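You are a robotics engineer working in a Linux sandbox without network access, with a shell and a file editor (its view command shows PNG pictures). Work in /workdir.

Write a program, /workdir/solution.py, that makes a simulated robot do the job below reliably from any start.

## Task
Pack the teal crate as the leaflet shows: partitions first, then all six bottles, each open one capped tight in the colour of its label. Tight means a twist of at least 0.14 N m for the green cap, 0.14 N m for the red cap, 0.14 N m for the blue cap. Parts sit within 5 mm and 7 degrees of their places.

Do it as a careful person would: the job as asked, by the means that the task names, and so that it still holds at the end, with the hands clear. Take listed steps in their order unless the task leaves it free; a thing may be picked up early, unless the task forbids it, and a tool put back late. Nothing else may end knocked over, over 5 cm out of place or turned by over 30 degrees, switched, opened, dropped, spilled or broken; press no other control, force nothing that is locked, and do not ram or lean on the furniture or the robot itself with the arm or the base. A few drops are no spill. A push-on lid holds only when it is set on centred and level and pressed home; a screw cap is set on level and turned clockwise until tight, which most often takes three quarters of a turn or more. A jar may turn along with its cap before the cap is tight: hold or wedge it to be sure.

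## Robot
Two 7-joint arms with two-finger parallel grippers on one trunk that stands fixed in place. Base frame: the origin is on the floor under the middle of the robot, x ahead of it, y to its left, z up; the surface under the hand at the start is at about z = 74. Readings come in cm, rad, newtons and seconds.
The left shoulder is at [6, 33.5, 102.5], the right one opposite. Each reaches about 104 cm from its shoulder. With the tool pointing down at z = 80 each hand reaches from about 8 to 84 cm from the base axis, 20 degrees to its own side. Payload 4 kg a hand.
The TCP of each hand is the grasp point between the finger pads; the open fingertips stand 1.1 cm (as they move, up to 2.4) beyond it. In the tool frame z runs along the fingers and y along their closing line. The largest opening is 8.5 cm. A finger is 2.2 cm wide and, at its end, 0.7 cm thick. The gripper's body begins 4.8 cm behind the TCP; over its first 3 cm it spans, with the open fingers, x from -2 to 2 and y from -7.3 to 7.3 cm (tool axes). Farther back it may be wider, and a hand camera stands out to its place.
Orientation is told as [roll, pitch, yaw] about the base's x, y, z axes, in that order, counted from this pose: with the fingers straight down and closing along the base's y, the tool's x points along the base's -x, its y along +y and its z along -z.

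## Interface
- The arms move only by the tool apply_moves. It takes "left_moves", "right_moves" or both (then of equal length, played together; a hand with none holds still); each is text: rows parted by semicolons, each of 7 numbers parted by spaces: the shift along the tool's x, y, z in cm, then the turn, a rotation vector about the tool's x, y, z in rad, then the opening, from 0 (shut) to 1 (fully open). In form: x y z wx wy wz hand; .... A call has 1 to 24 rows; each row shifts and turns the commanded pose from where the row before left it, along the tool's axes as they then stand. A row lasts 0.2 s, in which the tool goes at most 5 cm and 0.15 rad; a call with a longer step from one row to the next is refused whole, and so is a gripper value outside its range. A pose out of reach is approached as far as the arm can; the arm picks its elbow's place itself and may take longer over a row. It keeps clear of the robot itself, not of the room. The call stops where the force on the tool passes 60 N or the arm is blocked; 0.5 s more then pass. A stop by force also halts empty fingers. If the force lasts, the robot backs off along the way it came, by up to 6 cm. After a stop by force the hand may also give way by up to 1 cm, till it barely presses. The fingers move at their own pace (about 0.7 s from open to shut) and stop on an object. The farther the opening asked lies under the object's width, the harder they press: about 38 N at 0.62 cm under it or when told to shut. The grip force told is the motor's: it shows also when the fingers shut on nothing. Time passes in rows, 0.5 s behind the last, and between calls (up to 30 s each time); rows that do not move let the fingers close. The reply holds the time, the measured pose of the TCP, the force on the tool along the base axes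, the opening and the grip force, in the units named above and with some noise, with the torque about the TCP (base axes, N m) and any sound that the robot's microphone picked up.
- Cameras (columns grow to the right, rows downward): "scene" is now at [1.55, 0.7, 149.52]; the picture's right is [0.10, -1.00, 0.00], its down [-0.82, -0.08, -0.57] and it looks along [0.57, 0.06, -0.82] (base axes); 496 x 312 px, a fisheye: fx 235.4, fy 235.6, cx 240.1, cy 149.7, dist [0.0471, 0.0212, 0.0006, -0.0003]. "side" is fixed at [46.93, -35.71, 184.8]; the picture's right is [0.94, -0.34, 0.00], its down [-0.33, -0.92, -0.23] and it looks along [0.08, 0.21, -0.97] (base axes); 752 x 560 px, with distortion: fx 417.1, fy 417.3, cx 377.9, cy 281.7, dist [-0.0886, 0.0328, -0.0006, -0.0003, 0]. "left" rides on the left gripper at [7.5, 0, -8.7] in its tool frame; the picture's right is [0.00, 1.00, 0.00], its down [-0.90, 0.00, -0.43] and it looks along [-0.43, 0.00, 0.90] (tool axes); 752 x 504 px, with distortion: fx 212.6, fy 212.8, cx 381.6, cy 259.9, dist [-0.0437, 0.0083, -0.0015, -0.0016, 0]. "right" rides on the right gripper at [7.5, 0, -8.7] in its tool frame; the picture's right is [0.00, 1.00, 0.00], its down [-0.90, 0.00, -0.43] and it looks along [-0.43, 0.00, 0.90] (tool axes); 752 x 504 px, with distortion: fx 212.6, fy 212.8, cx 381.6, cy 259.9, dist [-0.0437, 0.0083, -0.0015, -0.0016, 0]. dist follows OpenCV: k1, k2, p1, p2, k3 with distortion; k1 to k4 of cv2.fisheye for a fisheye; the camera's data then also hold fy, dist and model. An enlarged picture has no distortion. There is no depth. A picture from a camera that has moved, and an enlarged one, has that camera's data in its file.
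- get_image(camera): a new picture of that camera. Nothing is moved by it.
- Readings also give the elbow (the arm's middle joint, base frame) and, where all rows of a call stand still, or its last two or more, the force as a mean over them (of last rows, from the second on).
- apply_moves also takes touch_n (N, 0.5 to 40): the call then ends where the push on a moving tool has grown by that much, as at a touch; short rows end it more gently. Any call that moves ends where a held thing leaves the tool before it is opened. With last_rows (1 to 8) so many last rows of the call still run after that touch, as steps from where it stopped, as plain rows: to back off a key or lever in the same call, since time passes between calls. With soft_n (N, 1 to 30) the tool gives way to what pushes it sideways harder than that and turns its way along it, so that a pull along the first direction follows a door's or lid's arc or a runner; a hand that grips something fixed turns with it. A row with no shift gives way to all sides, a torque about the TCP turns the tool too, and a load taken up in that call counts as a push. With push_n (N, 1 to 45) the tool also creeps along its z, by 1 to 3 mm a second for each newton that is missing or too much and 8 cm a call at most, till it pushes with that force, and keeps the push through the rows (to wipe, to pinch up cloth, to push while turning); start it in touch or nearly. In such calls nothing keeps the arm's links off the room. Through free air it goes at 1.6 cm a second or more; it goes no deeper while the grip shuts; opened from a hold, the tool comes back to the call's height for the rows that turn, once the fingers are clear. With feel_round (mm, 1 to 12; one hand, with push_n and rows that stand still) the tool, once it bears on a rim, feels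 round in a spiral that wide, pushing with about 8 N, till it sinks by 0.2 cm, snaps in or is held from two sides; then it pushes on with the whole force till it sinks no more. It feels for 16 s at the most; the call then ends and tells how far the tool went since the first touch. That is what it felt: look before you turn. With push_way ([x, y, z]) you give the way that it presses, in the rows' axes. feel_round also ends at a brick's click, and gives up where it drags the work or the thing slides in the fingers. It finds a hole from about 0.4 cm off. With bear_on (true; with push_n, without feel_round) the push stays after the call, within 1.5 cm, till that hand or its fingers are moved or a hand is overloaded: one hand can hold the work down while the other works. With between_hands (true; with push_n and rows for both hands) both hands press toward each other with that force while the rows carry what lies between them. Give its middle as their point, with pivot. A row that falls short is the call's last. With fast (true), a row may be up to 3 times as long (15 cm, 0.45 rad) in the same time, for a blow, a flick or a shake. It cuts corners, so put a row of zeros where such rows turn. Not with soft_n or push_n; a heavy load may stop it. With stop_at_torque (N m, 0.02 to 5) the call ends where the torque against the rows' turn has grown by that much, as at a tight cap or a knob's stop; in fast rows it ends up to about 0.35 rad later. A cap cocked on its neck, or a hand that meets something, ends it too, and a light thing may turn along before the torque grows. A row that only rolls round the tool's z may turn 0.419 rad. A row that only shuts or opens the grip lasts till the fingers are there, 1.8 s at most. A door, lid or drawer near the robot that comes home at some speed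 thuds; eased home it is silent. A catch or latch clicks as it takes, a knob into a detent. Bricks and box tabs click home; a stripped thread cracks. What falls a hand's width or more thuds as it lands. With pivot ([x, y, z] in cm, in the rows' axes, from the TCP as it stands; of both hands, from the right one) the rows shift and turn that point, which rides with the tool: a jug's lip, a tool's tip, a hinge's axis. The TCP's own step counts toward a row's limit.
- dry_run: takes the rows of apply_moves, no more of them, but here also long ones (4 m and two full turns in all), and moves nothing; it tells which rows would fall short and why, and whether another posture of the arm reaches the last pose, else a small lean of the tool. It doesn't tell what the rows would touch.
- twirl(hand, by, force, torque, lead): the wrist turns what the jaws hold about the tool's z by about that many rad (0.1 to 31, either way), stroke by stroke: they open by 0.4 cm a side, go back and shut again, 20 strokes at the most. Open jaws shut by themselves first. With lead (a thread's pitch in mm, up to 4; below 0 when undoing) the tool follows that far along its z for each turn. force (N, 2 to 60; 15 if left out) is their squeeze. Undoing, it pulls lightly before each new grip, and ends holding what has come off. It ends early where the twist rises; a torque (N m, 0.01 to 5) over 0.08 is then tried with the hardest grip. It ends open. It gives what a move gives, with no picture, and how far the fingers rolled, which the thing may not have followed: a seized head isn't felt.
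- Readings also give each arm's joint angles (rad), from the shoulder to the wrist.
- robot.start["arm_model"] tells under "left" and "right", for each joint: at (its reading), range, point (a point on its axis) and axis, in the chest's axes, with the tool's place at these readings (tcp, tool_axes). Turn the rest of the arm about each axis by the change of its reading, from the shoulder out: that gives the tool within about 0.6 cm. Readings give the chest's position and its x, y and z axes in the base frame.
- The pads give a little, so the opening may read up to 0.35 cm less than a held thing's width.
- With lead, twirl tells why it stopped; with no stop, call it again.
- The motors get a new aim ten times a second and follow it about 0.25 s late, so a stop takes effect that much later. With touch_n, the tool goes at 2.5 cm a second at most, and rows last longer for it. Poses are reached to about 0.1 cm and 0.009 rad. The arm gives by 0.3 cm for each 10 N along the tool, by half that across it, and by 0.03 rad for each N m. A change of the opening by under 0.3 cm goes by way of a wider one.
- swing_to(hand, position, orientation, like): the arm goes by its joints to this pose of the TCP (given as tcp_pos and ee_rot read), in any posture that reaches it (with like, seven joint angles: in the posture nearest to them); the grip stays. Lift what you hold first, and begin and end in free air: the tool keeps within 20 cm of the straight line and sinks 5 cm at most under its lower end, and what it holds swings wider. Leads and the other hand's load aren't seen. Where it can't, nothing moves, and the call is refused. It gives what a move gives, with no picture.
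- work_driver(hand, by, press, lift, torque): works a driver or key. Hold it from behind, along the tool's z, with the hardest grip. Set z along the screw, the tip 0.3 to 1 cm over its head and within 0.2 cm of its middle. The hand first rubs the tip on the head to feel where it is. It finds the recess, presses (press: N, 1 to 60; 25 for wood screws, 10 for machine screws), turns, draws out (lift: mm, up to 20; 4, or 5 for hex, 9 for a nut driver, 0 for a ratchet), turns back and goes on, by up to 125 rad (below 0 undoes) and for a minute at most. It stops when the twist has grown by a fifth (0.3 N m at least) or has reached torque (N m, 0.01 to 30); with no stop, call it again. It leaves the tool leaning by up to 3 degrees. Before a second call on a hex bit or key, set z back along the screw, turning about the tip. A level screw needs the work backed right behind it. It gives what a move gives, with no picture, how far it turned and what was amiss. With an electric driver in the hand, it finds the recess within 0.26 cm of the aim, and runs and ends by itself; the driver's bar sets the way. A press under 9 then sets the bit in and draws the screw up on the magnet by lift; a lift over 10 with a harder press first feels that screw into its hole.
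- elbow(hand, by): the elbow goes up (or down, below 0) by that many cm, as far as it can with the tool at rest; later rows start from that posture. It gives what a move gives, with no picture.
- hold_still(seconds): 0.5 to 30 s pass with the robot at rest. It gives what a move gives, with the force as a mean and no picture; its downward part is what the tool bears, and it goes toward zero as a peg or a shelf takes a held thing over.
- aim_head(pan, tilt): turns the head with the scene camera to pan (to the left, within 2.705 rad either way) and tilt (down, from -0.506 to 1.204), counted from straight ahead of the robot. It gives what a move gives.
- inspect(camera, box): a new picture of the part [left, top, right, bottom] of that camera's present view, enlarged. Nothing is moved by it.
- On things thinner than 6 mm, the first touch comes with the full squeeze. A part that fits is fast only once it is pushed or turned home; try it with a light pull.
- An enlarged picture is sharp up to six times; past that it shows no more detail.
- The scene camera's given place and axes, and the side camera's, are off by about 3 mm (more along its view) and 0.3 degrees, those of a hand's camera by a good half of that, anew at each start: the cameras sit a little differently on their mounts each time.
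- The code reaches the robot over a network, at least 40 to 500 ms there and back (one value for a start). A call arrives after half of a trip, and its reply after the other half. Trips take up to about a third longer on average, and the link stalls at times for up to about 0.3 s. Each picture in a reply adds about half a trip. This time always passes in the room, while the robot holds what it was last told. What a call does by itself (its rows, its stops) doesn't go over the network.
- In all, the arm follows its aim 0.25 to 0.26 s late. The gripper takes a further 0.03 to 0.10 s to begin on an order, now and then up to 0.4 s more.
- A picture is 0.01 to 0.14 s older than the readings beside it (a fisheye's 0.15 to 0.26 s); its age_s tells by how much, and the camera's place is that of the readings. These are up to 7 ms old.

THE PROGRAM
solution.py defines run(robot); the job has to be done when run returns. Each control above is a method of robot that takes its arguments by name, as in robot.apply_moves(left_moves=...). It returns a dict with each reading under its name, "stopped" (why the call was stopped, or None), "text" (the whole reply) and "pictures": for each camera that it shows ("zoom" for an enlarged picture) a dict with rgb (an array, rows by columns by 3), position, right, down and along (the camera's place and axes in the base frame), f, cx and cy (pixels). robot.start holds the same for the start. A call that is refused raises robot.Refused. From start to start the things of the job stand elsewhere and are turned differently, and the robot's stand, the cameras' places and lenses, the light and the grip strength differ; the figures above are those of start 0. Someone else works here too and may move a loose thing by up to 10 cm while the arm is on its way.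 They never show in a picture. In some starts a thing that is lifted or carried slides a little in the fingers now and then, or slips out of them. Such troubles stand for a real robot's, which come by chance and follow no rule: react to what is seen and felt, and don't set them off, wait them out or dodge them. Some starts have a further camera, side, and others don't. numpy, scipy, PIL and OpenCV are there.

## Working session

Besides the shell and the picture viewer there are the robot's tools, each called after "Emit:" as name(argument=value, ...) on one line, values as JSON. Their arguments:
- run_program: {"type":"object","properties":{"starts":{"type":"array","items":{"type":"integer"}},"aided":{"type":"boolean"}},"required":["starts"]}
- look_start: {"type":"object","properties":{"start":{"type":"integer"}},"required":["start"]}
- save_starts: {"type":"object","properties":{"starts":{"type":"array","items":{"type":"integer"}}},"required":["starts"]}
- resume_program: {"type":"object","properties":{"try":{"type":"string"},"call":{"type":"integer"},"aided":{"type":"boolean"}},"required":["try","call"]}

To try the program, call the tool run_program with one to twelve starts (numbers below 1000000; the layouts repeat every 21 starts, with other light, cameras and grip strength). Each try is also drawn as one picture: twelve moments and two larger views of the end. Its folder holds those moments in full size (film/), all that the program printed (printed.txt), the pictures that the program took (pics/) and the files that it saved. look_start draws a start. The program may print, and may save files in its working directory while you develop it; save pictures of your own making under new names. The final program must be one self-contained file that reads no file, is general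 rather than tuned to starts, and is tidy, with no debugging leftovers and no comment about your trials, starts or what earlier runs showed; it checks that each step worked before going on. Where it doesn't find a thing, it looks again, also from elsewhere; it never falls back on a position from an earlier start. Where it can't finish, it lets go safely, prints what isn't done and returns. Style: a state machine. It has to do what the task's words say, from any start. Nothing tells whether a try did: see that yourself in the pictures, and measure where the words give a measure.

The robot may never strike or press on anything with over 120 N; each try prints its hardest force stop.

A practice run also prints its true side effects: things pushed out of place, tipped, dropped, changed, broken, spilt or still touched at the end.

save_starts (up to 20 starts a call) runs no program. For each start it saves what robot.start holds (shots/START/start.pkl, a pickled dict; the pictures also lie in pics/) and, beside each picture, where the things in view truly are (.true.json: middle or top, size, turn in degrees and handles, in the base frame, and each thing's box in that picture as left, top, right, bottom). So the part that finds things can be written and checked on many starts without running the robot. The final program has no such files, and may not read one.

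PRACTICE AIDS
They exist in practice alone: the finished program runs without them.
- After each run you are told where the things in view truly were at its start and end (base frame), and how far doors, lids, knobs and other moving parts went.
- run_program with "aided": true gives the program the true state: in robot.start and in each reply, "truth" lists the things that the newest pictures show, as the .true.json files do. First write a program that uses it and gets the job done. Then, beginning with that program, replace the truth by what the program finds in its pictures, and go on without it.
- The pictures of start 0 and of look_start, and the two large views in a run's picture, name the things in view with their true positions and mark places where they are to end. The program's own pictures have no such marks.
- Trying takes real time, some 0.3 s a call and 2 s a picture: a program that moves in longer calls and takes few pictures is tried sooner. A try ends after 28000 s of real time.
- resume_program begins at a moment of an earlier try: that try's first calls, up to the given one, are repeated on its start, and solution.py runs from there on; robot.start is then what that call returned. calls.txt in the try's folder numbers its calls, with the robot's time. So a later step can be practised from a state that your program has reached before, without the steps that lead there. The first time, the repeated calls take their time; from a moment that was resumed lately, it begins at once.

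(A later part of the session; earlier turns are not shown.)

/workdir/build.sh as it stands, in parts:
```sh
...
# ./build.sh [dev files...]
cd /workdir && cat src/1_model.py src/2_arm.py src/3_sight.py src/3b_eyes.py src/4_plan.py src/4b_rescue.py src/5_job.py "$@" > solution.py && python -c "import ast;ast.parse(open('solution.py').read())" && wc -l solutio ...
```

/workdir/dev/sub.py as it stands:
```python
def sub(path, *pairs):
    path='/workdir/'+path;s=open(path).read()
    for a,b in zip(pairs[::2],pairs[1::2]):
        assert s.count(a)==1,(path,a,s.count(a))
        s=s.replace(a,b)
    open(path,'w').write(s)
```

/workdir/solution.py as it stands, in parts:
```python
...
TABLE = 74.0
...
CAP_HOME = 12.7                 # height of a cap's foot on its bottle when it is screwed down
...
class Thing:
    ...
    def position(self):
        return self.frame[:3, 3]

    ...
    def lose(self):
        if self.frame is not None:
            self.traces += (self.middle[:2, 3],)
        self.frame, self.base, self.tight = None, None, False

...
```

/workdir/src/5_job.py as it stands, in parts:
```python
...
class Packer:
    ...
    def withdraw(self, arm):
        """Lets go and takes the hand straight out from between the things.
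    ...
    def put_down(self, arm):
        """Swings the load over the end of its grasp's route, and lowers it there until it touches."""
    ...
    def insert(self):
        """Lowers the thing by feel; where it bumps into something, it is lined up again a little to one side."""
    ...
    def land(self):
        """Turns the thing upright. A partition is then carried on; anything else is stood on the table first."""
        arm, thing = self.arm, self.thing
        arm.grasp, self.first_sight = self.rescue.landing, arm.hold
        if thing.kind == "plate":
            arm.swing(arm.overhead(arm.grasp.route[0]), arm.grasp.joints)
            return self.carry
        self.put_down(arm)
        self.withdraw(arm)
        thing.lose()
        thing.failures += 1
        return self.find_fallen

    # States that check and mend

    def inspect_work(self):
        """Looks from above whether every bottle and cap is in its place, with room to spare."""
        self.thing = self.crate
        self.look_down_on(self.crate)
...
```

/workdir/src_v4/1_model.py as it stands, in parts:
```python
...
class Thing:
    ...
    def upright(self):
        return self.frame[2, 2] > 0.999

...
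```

```bash
cd /workdir && cp -r src src_v12 && python - <<'E'
import sys; sys.path.insert(0,'dev')
from sub import sub
sub('src/5_job.py',
'''        """Turns the thing upright. A partition is then carried on; anything else is stood on the table first."""
''',
'''        """Turns the thing upright. A partition is then carried on; anything else is stood on the table first.

        A cap that touches down a bottle's height too early has its bottle hanging from it.
        """
''',
'''        self.put_down(arm)
        self.withdraw(arm)
        thing.lose()
        thing.failures += 1
        return self.find_fallen
''',
'''        self.put_down(arm)
        on_bottle = thing.bottle and abs(thing.position[2] - TABLE - CAP_HOME) < 1
        self.withdraw(arm)
        thing.lose()
        thing.failures += 1
        if on_bottle:
            self.thing = thing.bottle
            self.thing.lose()
            self.thing.capped = True
        return self.find_fallen
''')
E
./build.sh && awk 'length>120' solution.py; python -m pyflakes solution.py 2>&1 | head; grep -n "truth\|open(\|pickle\|DEV\|SystemExit" solution.py; cp -r src src_v13; md5sum solution.py; cat src/3_sight.py
```

```text
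2360 solution.py
python3.13: No module named pyflakes
8ef961c2f770dedc71ca6c71bc00fb50  solution.py

# ------------------------------------------------------------------------------------------------- sight

# Hue and its tolerance in degrees, then the ranges of saturation and brightness, with the table as white.
COLOURS = {
    "teal": (176, 17, (0.25, 2), (0.1, 2)),
    "green": (129, 20, (0.25, 2), (0.2, 2)),
    "blue": (220, 20, (0.25, 2), (0.2, 2)),
    "red": (0, 10, (0.4, 2), (0.35, 2)),
    "yellow": (51, 12, (0.4, 2), (0.5, 2)),
    "white": (0, 180, (-1, 0.16), (0.6, 3)),
    "paper": (0, 180, (-1, 0.14), (1.15, 3)),
    "black": (0, 180, (-1, 0.14), (-1, 0.48)),
    "dark red": (2, 9, (0.27, 0.65), (0.35, 1.1)),
    "brown": (19, 10, (0.17, 0.48), (0.3, 0.8)),
    "orange": (16, 7, (0.35, 2), (0.55, 2)),
    "cream": (52, 25, (0.07, 0.22), (0.6, 1.5)),
    "gold": (44, 8, (0.3, 0.75), (0.55, 2)),
    "wood": (32, 10, (0.2, 0.55), (0.15, 1.5)),
    "tan": (34, 11, (0.12, 0.27), (0.55, 1.5)),
    "card": (38, 17, (0.1, 0.28), (0.4, 1.5)),
}


def shades(rgb):
    """Colours as two parts of chroma and a brightness."""
    red, green, blue = np.moveaxis(rgb, -1, 0)
    return red - (green + blue) / 2, 0.866 * (green - blue), np.maximum(np.maximum(red, green), blue)


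def likeness(rgb, colour):
    """From 0 to 1: how well the colours match the named one."""
    def within(value, span, soft):
        return np.clip(np.minimum(value - span[0], span[1] - value) / soft + 0.7, 0, 1)

    hue, tolerance, saturation, brightness = COLOURS[colour]
    reddish, yellowish, bright = shades(rgb)
    off_hue = abs(wrapped(np.arctan2(yellowish, reddish) - np.radians(hue)))
    return (within(np.degrees(off_hue), (-180, tolerance + 2), 8) * within(bright, brightness, 0.15)
            * within(np.hypot(reddish, yellowish) / (bright + 0.1), saturation, 0.06))


def camera_frame(data):
    result = np.eye(4)
    result[:3] = np.column_stack([data["right"], data["down"], data["along"], data["position"]])
    return result


class Picture:
    """An enlarged picture with its camera, and maps of what the robot and other things hide in it."""

    def __init__(self, data, camera, robot_solids):
        self.camera, self.focal, self.middle = camera, data["f"], np.array([data["cx"], data["cy"]])
        self.rgb = np.float32(data["rgb"])
        self.size = np.array(self.rgb.shape[1::-1])
        self.blind = self.painted(robot_solids, lambda corners: 1.0) > 0
        self.hide_behind([], [])
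        self.maps = {}

    def project(self, points):
        local = (points - self.camera[:3, 3]) @ self.camera[:3, :3]
        return local[..., :2] / np.maximum(local[..., 2:], 1) * self.focal + self.middle

    def nearness(self, points):
        return 1 / (1 + norm(points[..., :2] - self.camera[:2, 3]))

    def painted(self, solids, value):
        """A map of the highest value of the convex solids that cover each pixel."""
        image = np.zeros(self.rgb.shape[:2], np.float32)
        for corners in sorted(solids, key=value):
            if ((corners - self.camera[:3, 3]) @ self.camera[:3, 2]).min() > 0.3:
                hull = cv2.convexHull(np.int32(np.clip(self.project(corners), -3e4, 3e4)))
                cv2.fillConvexPoly(image, hull, value(corners))
        return cv2.dilate(image, np.ones((7, 7)))

    def hide_behind(self, solids, lookalikes):
        """Seen from above, a solid hides what lies lower than its top and beyond its near side.

        Where a look-alike shows, nothing can be told.
        """
        self.unclear = self.blind | (self.painted(lookalikes, lambda corners: 1.0) > 0)
        self.tops = self.painted(solids, lambda corners: corners[:, 2].max())
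        self.fronts = self.painted(solids, lambda corners: self.nearness(
            np.clip(self.camera[:3, 3], corners.min(0), corners.max(0))))

    def read(self, image, points):
        """The image's values where the points show, and whether they do show."""
        pixels = np.rint(self.project(points)).astype(int)
        inside = np.clip(pixels, 3, self.size - 4)
        place = inside[..., 1], inside[..., 0]
        hidden = (self.tops[place] > points[..., 2] + 0.45) & (self.fronts[place] > self.nearness(points))
        return image[place], (inside == pixels).all(-1) & ~hidden & ~self.unclear[place]

    def table_colour(self):
        """The colour of the bare table, or None if too little of it shows."""
        colours, shown = self.read(self.rgb, grid(np.arange(42, 86, 0.7), np.arange(-54, 48, 0.7), [TABLE]))
        bright = colours.mean(1)
        grey = shown & (np.ptp(colours, axis=1) < 0.22 * bright) & (bright > 70)
        if grey.sum() < 25:
            return None
        return np.median(colours[grey & (bright >= np.percentile(bright[grey], 40))], 0)

    def colour_map(self, colour):
        if colour not in self.maps:
            self.maps[colour] = cv2.blur(likeness(self.rgb, colour), (3, 3))
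        return self.maps[colour]

    def contour(self, pieces, place):
        """Points on the outlines that show of the pieces, the way out in the picture, and the colours either side."""
        pieces = sorted(pieces, key=lambda piece: norm(carried(place, piece.corners).mean(0) - self.camera[:3, 3]))
        polygons = []
        for piece in pieces:
            pixels = self.project(carried(place, piece.corners))
            order = cv2.convexHull(np.float32(pixels), returnPoints=False)[:, 0]
            sides = np.roll(pixels[order], -1, 0) - pixels[order]
            outwards = sides[:, ::-1] * (1, -1) / (norm(sides)[:, None] + 1e-9)
            polygons.append((piece.corners[order], norm(sides), outwards, (outwards * pixels[order]).sum(1)))
        found, names = [], np.array([piece.colour for piece in pieces])
        plain = len(set(names)) == 1
        for index, (corners, lengths, outwards, _) in enumerate(polygons):
            counts = np.clip(lengths // 4, 8 if len(lengths) == 4 else 1, 40).astype(int)
            side = np.repeat(np.arange(len(counts)), counts)
            share = np.concatenate([(np.arange(count) + 0.5) / count for count in counts])[:, None]
            points = corners[side] * (1 - share) + np.roll(corners, -1, 0)[side] * share
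            shown = self.read(self.blind, carried(place, points))[1]
            beside = self.project(carried(place, points)) + 0.5 * outwards[side]
            within = np.array([(beside @ normals.T < limits).all(1) for _, _, normals, limits in polygons])
            within[index] = False
            shown &= ~within[:None if plain else index].any(0)
            colours = np.where(within.any(0), names[within.argmax(0)], "")
            colours = np.column_stack([np.full(len(side), names[index]), colours])
            found.append((points[shown], outwards[side][shown], colours[shown]))
        return [np.concatenate(part) for part in zip(*found)]

    def edges(self, pixels, outwards, colours, reach):
        """Along a line across each outline point: how far out each step in colour lies, and how well it fits."""
        offsets = np.arange(-reach - 5.0, reach + 6)
        lines = pixels[:, None] + offsets[:, None] * outwards[:, None]
        rgb = np.mean([cv2.remap(self.rgb, np.float32(lines + shift * outwards[:, None, ::-1] * (1, -1)), None,
                                 cv2.INTER_LINEAR, borderMode=cv2.BORDER_REPLICATE) for shift in (-1.5, 0, 1.5)], 0)
        reddish, yellowish, bright = shades(rgb)
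        slopes = ndimage.gaussian_filter1d([reddish, yellowish, 0.7 * rgb.mean(2)], 1.0, axis=2, order=1)
        step = np.linalg.norm(slopes, axis=0)
        before, after = np.roll(step, 1, 1), np.roll(step, -1, 1)
        peak = (step > before) & (step >= after) & (abs(offsets) <= reach)
        like = np.zeros_like(step)
        for sign, names in zip((1, -1), colours.T):
            for colour in set(names) - {""}:
                like[names == colour] += sign * likeness(rgb[names == colour], colour)
        like = ndimage.uniform_filter1d(like, 3, axis=1)
        leaves = np.clip(np.roll(like, 3, 1) - np.roll(like, -3, 1), 0, 1)
        contrast = (step / (bright + 0.2)) ** 2
        return (offsets + peak * (after - before) / (2 * (2 * step - before - after) + 1e-9),
                peak * contrast / (contrast + 0.02 ** 2) * (0.3 + 0.7 * leaves))


def colour_scores(pieces, frames, pictures):
    """From 0 to 1 for each frame: how well the pictures show the pieces' colours there. What is hidden counts 0.25."""
    scores, weights = [], []
    for piece in pieces:
        points = carried(frames, piece.spots)
        matches, count, faced = np.zeros((3,) + points.shape[:2])
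        for picture in pictures:
            like, shown = picture.read(picture.colour_map(piece.colour), points)
            facing = True
            if piece.facing is not None:
                ray = picture.camera[:3, 3] - points
                square = (piece.facing @ np.swapaxes(frames[:, :3, :3], 1, 2) * ray).sum(2) / norm(ray)
                facing = np.clip(2.5 * square - 0.25, 0, 1)
            matches, count, faced = matches + like * shown * facing, count + shown * facing, np.maximum(faced, facing)
        scores.append((((matches + 0.0075) / (count + 0.03) * faced).sum(1) + 0.125) / (faced.sum(1) + 0.5))
        weights.append(np.clip(faced.mean(1), 0.01, 0.35))
    return np.exp(np.average(np.log(scores), 0, np.array(weights)))


@dataclass
class Fit:
    change: np.ndarray
    error: np.ndarray           # of each part of the change
    quality: float              # from 0 to 1: how much of the outline lies on fitting edges
    points: int


def align(pieces, pictures, place, spread):
    """Lays the pieces' outlines on the pictures' edges.

    place(change, picture) gives the pieces' frame after a change, whose parts may be off by the given spread.
    """
    spread = np.array(spread, float)
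    free = np.diag(spread)[spread > 0]
    amounts, fit = np.zeros(len(free)), Fit(0 * spread, spread, 0.0, 0)
    for share in (1.0, 0.15):
        lines = []
        for picture in pictures:
            now = place(amounts @ free, picture)
            points, outwards, colours = picture.contour(pieces, now)
            if len(points):
                pixels = picture.project(carried(now, points))
                moved = [picture.project(carried(place(amounts @ free + step / 100, picture), points)) for step in free]
                lines.append((picture, pixels, outwards, colours, 100 * ((moved - pixels) * outwards).sum(2).T))
        if not lines:
            break
        slopes = np.vstack([line[-1] for line in lines])
        reach = int(np.clip(2 * share * norm(slopes).max(), 4, 70))
        offsets, strength = map(np.vstack, zip(*[line[0].edges(*line[1:4], reach) for line in lines]))
        width = max(reach / 12, 1.0)
        step = best_guess(slopes, strength, width) if share == 1 else 0 * amounts
        for sigma in np.geomspace(width + 1, 1.0, 6):
            match = strength * np.exp(-0.5 * ((offsets - (slopes @ step)[:, None]) / sigma) ** 2)
            weights = match / (match.sum(1, keepdims=True) + 0.3) / 4
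            certainty = (slopes.T * weights.sum(1)) @ slopes + np.eye(len(free))
            step = np.linalg.solve(certainty, slopes.T @ (weights * offsets).sum(1) - amounts)
        amounts = amounts + step
        fit = Fit(amounts @ free, np.sqrt(np.diag(np.linalg.inv(certainty))) @ free,
                  match.max(1).sum() / (len(slopes) + 8), len(slopes))
    return fit


def best_guess(slopes, strength, width):
    """Out of many changes, the one that brings most outline points onto edges."""
    table = ndimage.gaussian_filter1d(ndimage.maximum_filter1d(strength, int(2 * width) | 1, axis=1), width, axis=1)
    guesses = np.random.default_rng(0).normal(size=(1500, slopes.shape[1])) * np.linspace(0, 1.2, 1500)[:, None] ** 0.5
    columns = np.clip(np.rint(slopes @ guesses.T).astype(int) + table.shape[1] // 2, 0, table.shape[1] - 1)
    return guesses[(np.take_along_axis(table, columns, 1).sum(0) - 0.3 * norm(guesses) ** 2).argmax()]


@dataclass
class Sighting:
    frame: np.ndarray
    colour: float               # from 0 to 1: how well the colours fit
    fit: Fit

    @property
    def score(self):
        return self.colour * self.fit.quality


def surest(sightings):
    return max(sightings, key=lambda sighting: sighting.score)


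def sight(pieces, pictures, start, spread, pivot=None):
    """Where the pieces fit the pictures best, within the given spread of the frame."""
    fit = align(pieces, pictures, lambda change, _: nudged(start, change, pivot), spread)
    found = nudged(start, fit.change, pivot)
    return Sighting(found, colour_scores(pieces, found[None], pictures)[0], fit)


def seek(pieces, pictures, frames, spread):
    """Picks the most likely of many frames by colour, and the best of those by the outline."""
    noise = np.random.default_rng(0).normal(size=(80, 6)) * spread
    scores, sightings = colour_scores(pieces, frames, pictures), []
    enough = 0.7 * scores.max()
    while len(sightings) < 4 and scores.max() >= enough:
        start = frames[scores.argmax()]
        scores[distance(frames, start) < 6 * max(spread)] = -1
        for share in (1.0, 0.5):
            near = nudged(start, share * noise)
            start = near[colour_scores(pieces, near, pictures).argmax()]
        sightings.append(sight(pieces, pictures, start, spread))
    return surest(sightings + [sight(pieces, pictures, surest(sightings).frame, 2.5 * np.array(spread))])


def seek_tumbled(thing, pictures, points):
    """Like seek, for a thing that lies any way round: where it was last seen, or at one of the points."""
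    random, pieces = np.random.default_rng(0), thing.pieces()
    corners = np.vstack([piece.corners for piece in pieces])[::5 if thing.round else 1]
    around = [Piece(pieces[0].colour, None, thing.halo())]
    middle, unit = at(z=thing.height / 2), np.array([1, 1, 1, 0.25, 0.25, 0.25])

    def on_table(frames):
        frames[:, 2, 3] += np.maximum(TABLE - carried(frames, corners)[..., 2].min(1), 0)
        return frames

    def rate(frames):
        return colour_scores(pieces, frames, pictures) * (1 - 0.8 * colour_scores(around, frames, pictures))

    glow = colour_scores([Piece(pieces[0].colour, None, np.zeros((1, 3)))], at(*points.T), pictures)
    frames = at(*np.repeat(points[np.argsort(-glow - 0.1 * random.random(len(glow)))[:400]], 40, 0).T)
    frames[:, :3, :3] = Rotation.random(len(frames), random).as_matrix()
    frames = on_table(frames @ at(*-pieces[0].corners.mean(0)))
    scores, starts, sightings = rate(frames), [] if thing.frame is None else [thing.frame], []
    for _ in range(14):
        start = frames[scores.argmax()]
        scores[distance(frames, start) < 8] = -1
        for share in np.geomspace(1.3, 0.2, 9):
            changes = np.vstack([np.zeros(6), share * unit * random.normal(size=(150, 6))])
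            near = on_table(nudged(start, changes, start @ middle))
            start = near[rate(near).argmax()]
        starts += [start, levelled(start @ middle) @ np.linalg.inv(middle)]
    for start in starts:
        start = sight(pieces, pictures, start, 0.5 * unit, start @ middle).frame
        seen = sight(pieces, pictures, start, 0.2 * unit, start @ middle)
        seen.colour *= norm(points - (seen.frame @ middle)[:3, 3]).min() < 3
        sightings.append(seen)
    return surest(sightings)


def unevenness(pictures, points):
    """How much the brightness varies among the points."""
    spreads = []
    for picture in pictures:
        colours, shown = picture.read(picture.rgb, points)
        if shown.mean() > 0.5:
            bright = colours[shown].mean(1)
            spreads.append(bright.std() / bright.mean())
    return np.median(spreads) if spreads else 0.0


def slottedness(pictures, plate, place):
    """How clearly slots show where the partition has none if it lies as the frame says."""
    total = 0.0
    for picture in pictures:
        ray = picture.camera[:3, 3] - place[:3, 3]
        for strokes in plate.plain_patch():
            colours, shown = picture.read(picture.rgb, carried(place, strokes))
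            if shown.mean() > 0.7:
                row = colours.mean(1)
                trend = np.linspace(row[:4].mean(0), row[-4:].mean(0), len(row))
                total += min(norm(row - trend).std() / row.mean(), 0.2) * abs(ray @ place[:3, 1]) / norm(ray)
    return total
```

```bash
cd /workdir && cat src/4_plan.py; cat dev/tol.py
```

```text
# ---------------------------------------------------------------------------------------------- planning

YAWS = np.arange(24) * TURN / 24
WIDE = {"plate": 2.6, "bottle": 6.0, "cap": 5.4}        # opening with which a thing is approached
SKIM = {"plate": 9.0, "bottle": 3.0, "cap": 2.5}        # how high over the bare table a thing is carried
STRIDE = 2.0                                            # from one pose to the next on its way
SLACK = 0.75                                            # how much wider than a thing the fingers let go of it
SHOULDER_WIDTH, SHOULDER_HEIGHT = 3.45, 11.14           # where a bottle is held against the twist of its cap


def holds_of(thing):
    """Ways to hold a thing, as frames of the hand in the thing's frame, and what speaks against each."""
    tips = fingertips(thing.width)
    if thing.kind == "plate":
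        offsets = (0.0,) if thing.length > 3 * PITCH - 1 else (-PITCH / 2, PITCH / 2)
        offset, lean = grid(offsets, np.radians((0, -15, 15, -28, 28, -40, 40))).T
        pinch = at(x=offset, z=PLATE_HEIGHT - 1.9 + 1.6 * abs(lean), pitch=-lean)
    elif thing.kind == "bottle":
        lean = np.radians((0, 10, 18, 26, 34, 42, 50))
        pinch = at(z=12.9 + 0.9 * lean, pitch=-lean)
    else:
        lean = np.radians((0, -8, 8, -16, 16, -24, 24, -32))
        pinch = at(z=0.3 + 1.1 * np.sin(abs(lean)) + 0.8 * np.cos(lean), pitch=-lean)
    return pinch @ at(z=tips - 0.8), 4 * lean ** 2 + 0.5 * abs(lean)


def stands_of(thing, base, may_tip):
    """The frames that are as good as the given one for the thing, and what speaks against each."""
    if thing.kind != "plate":
        return at(*base[:3, 3], yaw=YAWS), np.zeros(len(YAWS))
    yaw, tip = grid((0, np.pi), (0, -0.05, 0.05, -0.1, 0.1, -0.15, 0.15, -0.2, 0.2) if may_tip else [0]).T
    return base @ at(z=0.7, roll=tip, yaw=yaw) @ at(z=-0.7), 60 * tip ** 2 + 80 * np.maximum(abs(tip) - 0.1, 0)


def crowding(poses, opening, obstacles):
    gaps = clearance(poses, opening, obstacles)
    return np.where(gaps > 0, 4 * np.maximum(1 - gaps, 0) ** 2, np.inf)


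def descents(arm, stands, holds, rise):
    """For each stand and hold: the hand's pose aloft over the stand, a given rise above it, and at it."""
    low = arm.unwound(pose_of(stands @ holds).reshape(-1, 6))
    near = low.copy()
    near[:, :3] += rise * np.broadcast_to(stands, (stands @ holds).shape)[..., :3, 2].reshape(-1, 3)
    return np.stack([arm.aloft(near, 10 - rise), near, low], 1)


def rate_descents(arm, routes, opening, obstacles, joints=None):
    postures, cost = arm.rehearse(routes, joints)
    possible = np.isfinite(cost)
    if possible.any():
        low, above = routes[possible, -1], routes[possible, -2]
        cost[possible] += np.max([crowding(poses, opening, obstacles) for poses in (low, (low + above) / 2, above)], 0)
    return postures, cost


def pick_routes(arm, thing, stands, holds):
    routes = descents(arm, stands, holds, rise=4.2)
    if thing.kind == "plate":
        routes[:, 1] = arm.eased(routes[:, 1], reach=72.0)
    return routes


def place_routes(arm, thing, seats, holds):
    return descents(arm, seats, holds, rise=entry_height(thing) + 0.6)


def entry_height(thing):
    """How far above its seat a thing comes into the crate or onto its bottle."""
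    return 14.0 - CAP_HOME if thing.kind == "cap" else CRATE_RIM - CRATE_FLOOR


def strokes(yaws, cost, limit=3.0):
    """For poses round a cap: how many steps a hand can turn clockwise from each, and their mean cost."""
    order = np.argsort(yaws)
    counts, total = np.zeros(len(yaws), int), np.array(cost)
    for before, index in zip(order, order[1:]):
        if max(cost[before], cost[index]) < cost.min() + limit:
            counts[index], total[index] = counts[before] + 1, total[before] + cost[index]
    return counts, total / (counts + 1)


def rate_places(arm, thing, routes, obstacles, joints=None):
    """The cost of each route to a seat, for one hold; a cap also needs room to be turned."""
    cost = rate_descents(arm, routes, thing.width + SLACK, obstacles, joints)[1]
    if thing.kind == "cap":
        for part in np.split(np.arange(len(routes)), len(routes) // len(YAWS)):
            counts, mean = strokes(routes[part, -1, 5], cost[part])
            cost[part] = np.where(counts >= 3, mean + 8 / np.maximum(counts, 1), np.inf)
    return cost


@dataclass
class Grasp:
    cost: float
    arm: Arm
    hold: np.ndarray            # the hand in the frame of the thing
    width: float                # of the thing between the fingers
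    opening: float              # with which they come
    route: np.ndarray           # poses on the way to the thing, the last of them round it
    joints: np.ndarray          # the posture at the first of them


def cheapest(plans):
    return min((plan for plan in plans if plan and np.isfinite(plan.cost)), key=lambda plan: plan.cost, default=None)


def plan_transfer(arms, thing, seat, things):
    """The best hand and grasp to bring a thing from where it is to the seat, or None."""
    holds, hold_cost = holds_of(thing)
    stands, stand_cost = stands_of(thing, thing.frame, may_tip=True)
    seats = stands_of(thing, seat, may_tip=False)[0]
    plans = []
    for arm in arms:
        picks = pick_routes(arm, thing, stands[None], holds[:, None])
        pick_cost = rate_descents(arm, picks, WIDE[thing.kind], skins(things, thing))[1].reshape(len(holds), -1)
        pick_cost += stand_cost
        if np.isinf(pick_cost).all():
            continue
        places = place_routes(arm, thing, seats[None], holds[:, None])
        place_cost = rate_places(arm, thing, places, skins(things, thing, thing.bottle)).reshape(len(holds), -1)
        picks, places = picks.reshape(len(holds), -1, 3, 6), places.reshape(len(holds), -1, 3, 6)
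        total = (hold_cost[:, None, None] + pick_cost[:, :, None] + place_cost[:, None]
                 + 0.08 * abs(picks[:, :, None, 2, 5] - places[:, None, :, 2, 5]))
        hold, stand, place = np.unravel_index(np.argsort(total, axis=None)[:60], total.shape)
        postures, strain = arm.rehearse(np.hstack([picks[hold, stand][:, (0, 1, 2, 1, 0)], places[hold, place]]))
        cost = total[hold, stand, place] + strain
        best = cost.argmin()
        plans.append(Grasp(cost[best], arm, holds[hold[best]], thing.width, WIDE[thing.kind],
                           picks[hold[best], stand[best]], postures[best, 0]))
    return cheapest(plans)


def plan_retaking(arms, bottle, things):
    """The best hand and grasp to take a bottle in the full crate by its cap, or None."""
    holds, hold_cost = holds_of(bottle)
    obstacles = skins(things, bottle, *[cap for cap in things if cap.bottle is bottle])
    opening, plans = bottle.width + 1.0, []
    for arm in arms:
        routes = pick_routes(arm, bottle, at(*bottle.position, yaw=YAWS)[None], holds[:, None])
        postures, cost = rate_descents(arm, routes, opening, obstacles)
        cost += np.repeat(hold_cost, len(YAWS))
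        best = cost.argmin()
        plans.append(Grasp(cost[best], arm, holds[best // len(YAWS)], bottle.width, opening,
                           routes[best], postures[best, 0]))
    return cheapest(plans)


def relief(things, margin, points):
    """How high over the table the things stand within the margin round each of the points."""
    def cells(spots):
        return np.int32(np.rint(2 * spots[..., :2])) + np.int32((0, 200))

    heights, size = np.zeros((400, 400), np.float32), 1 + 2 * int(2 * margin)
    for skin in sorted((thing.skin() for thing in things), key=lambda skin: skin[:, 2].max()):
        cv2.fillConvexPoly(heights, cv2.convexHull(cells(skin)), skin[:, 2].max() - TABLE)
    heights = cv2.dilate(heights, cv2.getStructuringElement(cv2.MORPH_ELLIPSE, (size, size)))
    return heights[cells(points)[..., 1], cells(points)[..., 0]]


def way_round(arm, goal, things):
    """The corners of a short way for the arm's load to the goal that leads over as few things as it can."""
    start = arm.load.position[:2]
    nodes = grid(np.arange(44, 82, 3), np.arange(-54, 50, 3))
    reach = max(norm([start, goal] - arm.shoulder[:2]).max(), 66)
    nodes = nodes[(norm(nodes - start) + norm(nodes - goal) < norm(goal - start) + 22)
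                  & (norm(nodes - arm.shoulder[:2]) < reach + 1)]
    nodes = np.vstack([start, goal, nodes])
    legs = nodes - nodes[:, None]
    passed = nodes[:, None, None] + np.linspace(0, 1, 40)[:, None] * legs[:, :, None]
    cost = norm(legs) * (1 + relief(things, 4 + 0.3 * arm.load.length, passed).mean(2)) + 2
    onward, corners = dijkstra(cost, indices=1, return_predecessors=True)[1], [0]
    while corners[-1] != 1:
        corners.append(onward[corners[-1]])
    return nodes[corners]


def way_over(arm, corners, yaw, obstacles):
    """Poses that carry the arm's load along the corners and to the yaw, and its height over the table in each.

    The load stays low wherever it can, so that it comes to no harm if it slips.
    """
    load = arm.load
    x, y = np.vstack([corners[:1]] + [np.linspace(start, end, int(norm(end - start) / STRIDE) + 2)[1:]
                                      for start, end in zip(corners, corners[1:])]).T
    yaws = np.linspace(arm.aim[5], yaw, len(x))

    def poses():
        result = pose_of(at(x, y, TABLE + heights, yaw=yaws - pose_of(arm.hold)[5]) @ arm.hold)
        result[:, 5] = yaws + wrapped(result[:, 5] - yaws)
        return arm.eased(result, reach=72.7)

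    around = carried(np.linalg.inv(at(x, y, TABLE, yaw=yaws)), obstacles)
    sideways, upwards = (3.3, 1.5) if load.round else (1.6, 2.2)
    near = np.hypot(np.maximum(abs(around[..., 0]) - load.length / 2, 0), around[..., 1]) < sideways
    heights = np.maximum((near * (around[..., 2] + upwards)).max(1), SKIM[load.kind])
    cramped = heights < CLEAR - TABLE
    while cramped.any():
        cramped[cramped] = clearance(poses()[cramped], load.width, obstacles) < 1.0
        heights += 2 * cramped
        cramped &= heights < CLEAR - TABLE
    heights = ndimage.grey_closing(ndimage.maximum_filter1d(heights, 3), 5)
    return poses(), heights


def plan_carry(arm, route, things):
    """Poses that bring the arm's load over the end of the route, with its heights, or None if the arm cannot."""
    others = [thing for thing in things if thing.frame is not None and thing is not arm.load]
    corners = way_round(arm, (frame(route[-1]) @ np.linalg.inv(arm.hold))[:2, 3], others)
    for corners in (corners, corners[[0, -1]]):
        poses, heights = way_over(arm, corners, route[-1, 5], skins(others))
        if np.isfinite(arm.rehearse(np.vstack([poses[::2], poses[-1:], route[1:]])[None], arm.joints)[1][0]):
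            return poses, heights
    return None


def plan_delivery(arm, seat, things):
    """The best route that sets the arm's load on the seat, and the poses and heights on the way there."""
    load = arm.load
    routes = place_routes(arm, load, stands_of(load, seat, may_tip=False)[0], arm.hold)
    cost = rate_places(arm, load, routes, skins(things, load, load.bottle), arm.joints)
    cost += 0.08 * abs(routes[:, 2, 5] - arm.aim[5])
    for best in np.argsort(cost)[:min(4, np.isfinite(cost).sum())]:
        way = plan_carry(arm, routes[best], things)
        if way:
            return routes[best], *way
    raise Trouble("the hand cannot bring it to its place")


def lookout(arm, point, turn, height, back=0.0):
    """A pose over the point; with a turn of 0 the camera is on the side of the shoulder, with pi beyond the point."""
    out = point[:2] - arm.shoulder[:2]
    yaw = np.arctan2(out[1], out[0]) + turn
    spot = point[:2] - 2 * out / norm(out) - back * np.array([np.cos(yaw), np.sin(yaw)])
    return arm.eased(np.array([*spot, TABLE + height, 0, 0, yaw]))


def over_mouth(arm, bottle, camera):
    """A pose, at the arm's present yaw, that puts the camera (a point in the hand's frame) over the bottle."""
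    pose = np.array([*bottle.position + (0, 0, 19.5), 0, 0, arm.aim[5]])
    for _ in range(3):
        pose[:2] += bottle.position[:2] - carried(frame(arm.eased(pose)), camera[None])[0, :2]
    return arm.eased(pose)


def about_axis(pose, point, angles):
    """The pose turned by each of the angles about the upright axis through the point."""
    angles = np.asarray(angles, float)
    result = pose_of(at(*point, yaw=angles) @ at(*-np.asarray(point)) @ frame(pose))
    result[..., 5] = pose[5] + angles
    return result


def steps(first, last):
    """Angles from one to the other, a row apart."""
    return np.linspace(first, last, int(abs(last - first) / 0.13) + 2)[1:]


def free_turn(arm, point, way, obstacles):
    """How far the hand can turn from where it is, the given way round the upright axis through the point."""
    arc = about_axis(arm.aim, point, way * YAWS[1:])
    routes = arc[np.minimum.outer(*[np.arange(len(arc))] * 2)]
    cost = rate_descents(arm, routes, 2 * CAP_RADIUS + SLACK, obstacles, arm.joints)[1]
    return way * YAWS[1] * np.cumprod(cost < 5).sum()


def closeness(candidates, other):
    """What speaks against each set of link points for being near those of the other arm."""
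    apart = norm(candidates[:, :, None] - other).min((1, 2))
    return np.where(apart > 12, 0.1 * np.maximum(17 - apart, 0) ** 2, np.inf)


@dataclass
class Tightening:
    cost: float
    holder: Arm
    holder_route: np.ndarray    # poses high beside the bottle, beside it, and round its shoulder
    holder_joints: np.ndarray
    turner: Arm
    turner_route: np.ndarray    # poses high above the cap, just above it, and round it where a stroke begins
    turner_joints: np.ndarray
    stroke: float


def side_routes(arm, foot, outwards):
    """Routes that take a bottle in the crate by its shoulder from outside, and what speaks against each."""
    skew, lean, upturned = grid((0, -0.2, 0.2, -0.5, 0.5, -0.85, 0.85, -1.2, 1.2), np.radians((82, 75)), (0, 1)).T
    heading = np.arctan2(-outwards[1], -outwards[0]) + skew
    back = -4.5 * np.column_stack([np.cos(heading), np.sin(heading), np.zeros((len(heading), 4))])
    low = arm.unwound(pose_of(at(*foot[:2], foot[2] + SHOULDER_HEIGHT, pitch=lean * (2 * upturned - 1),
                                 yaw=heading + np.pi * upturned) @ at(z=1.8)))
    high = lifted(low + back, 12.5)
    high[:, 4] *= 0.6
    from_behind = 20 * np.maximum(-np.cos(heading) - 0.2, 0)
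    return np.stack([high, low + back, low], 1), abs(skew) + upturned + from_behind


def plan_tightening(arms, cap, foot, outwards, obstacles):
    """The best way for one hand to hold the bottle at the foot from the side while the other turns its cap."""
    holds, hold_cost = holds_of(cap)
    plans = []
    for holder, turner in itertools.permutations(arms):
        sides, side_cost = side_routes(holder, foot, outwards)
        side_postures, strain = rate_descents(holder, sides, SHOULDER_WIDTH + 1.0, obstacles)
        side_links = holder.links(side_postures)
        side_cost += strain + closeness(side_links.reshape(len(sides), -1, 3), turner.links(turner.rest_joints))
        tops = pick_routes(turner, cap, at(*foot[:2], foot[2] + CAP_HOME + 0.2, yaw=YAWS)[None], holds[:, None])
        top_postures, top_cost = rate_descents(turner, tops, cap.width + SLACK, obstacles)
        top_cost += np.repeat(hold_cost, len(YAWS))
        possible = np.isfinite(top_cost)
        for side in np.argsort(side_cost)[:4]:
            if np.isinf(side_cost[side]) or not possible.any():
                break
            hand = carried(frame(sides[side, 2]), hand_skin(SHOULDER_WIDTH))
            cost = top_cost + closeness(turner.links(top_postures[:, 2]), side_links[side, 2])
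            cost[possible] += crowding(tops[possible, 2], cap.width + SLACK, hand)
            for part, count in itertools.product(np.split(np.arange(len(tops)), len(holds)), (2, 3, 4)):
                order = part[np.argsort(tops[part, 2, 5])]
                worst = np.lib.stride_tricks.sliding_window_view(cost[order], count + 1).max(1)
                top = order[worst.argmin() + count]
                plans.append(Tightening(side_cost[side] + worst.min() + 3 / count,
                                        holder, sides[side], side_postures[side, 0],
                                        turner, tops[top], top_postures[top, 0], count * YAWS[1]))
    return cheapest(plans)

"""tol.py file: rows 'start cx cy yaw | long x y yaw | short x y yaw x2 | six bottles x y'"""
import sys,numpy as np
seats=np.array([(-5.4,2.7),(0,2.7),(5.4,2.7),(-5.4,-2.7),(0,-2.7),(5.4,-2.7)])
for l in open(sys.argv[1]):
    v=[float(a) for a in l.replace('|',' ').split()]
    c=np.array(v[1:3]);yaw=v[3];P=np.array(v[4:13]).reshape(3,3);B=np.array(v[13:]).reshape(6,2)
    def loc(p,a):
        a=np.radians(a);return (p-c)@np.array([[np.cos(a),-np.sin(a)],[np.sin(a),np.cos(a)]])
    a=min((yaw,yaw+180),key=lambda a:np.abs(loc(B,a)-seats).sum())
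    eb=np.linalg.norm(loc(B,a)-seats,axis=1)
    lp=loc(P[:,:2],a);ep=np.hypot(np.abs(lp[:,0])-(0,2.7,2.7),lp[:,1]);ea=np.abs((P[:,2]-yaw+45)%90-45)
    print(int(v[0]),'plates mm',(10*ep).round(1),'deg',ea,'bottles mm',(10*eb).round(1))
```

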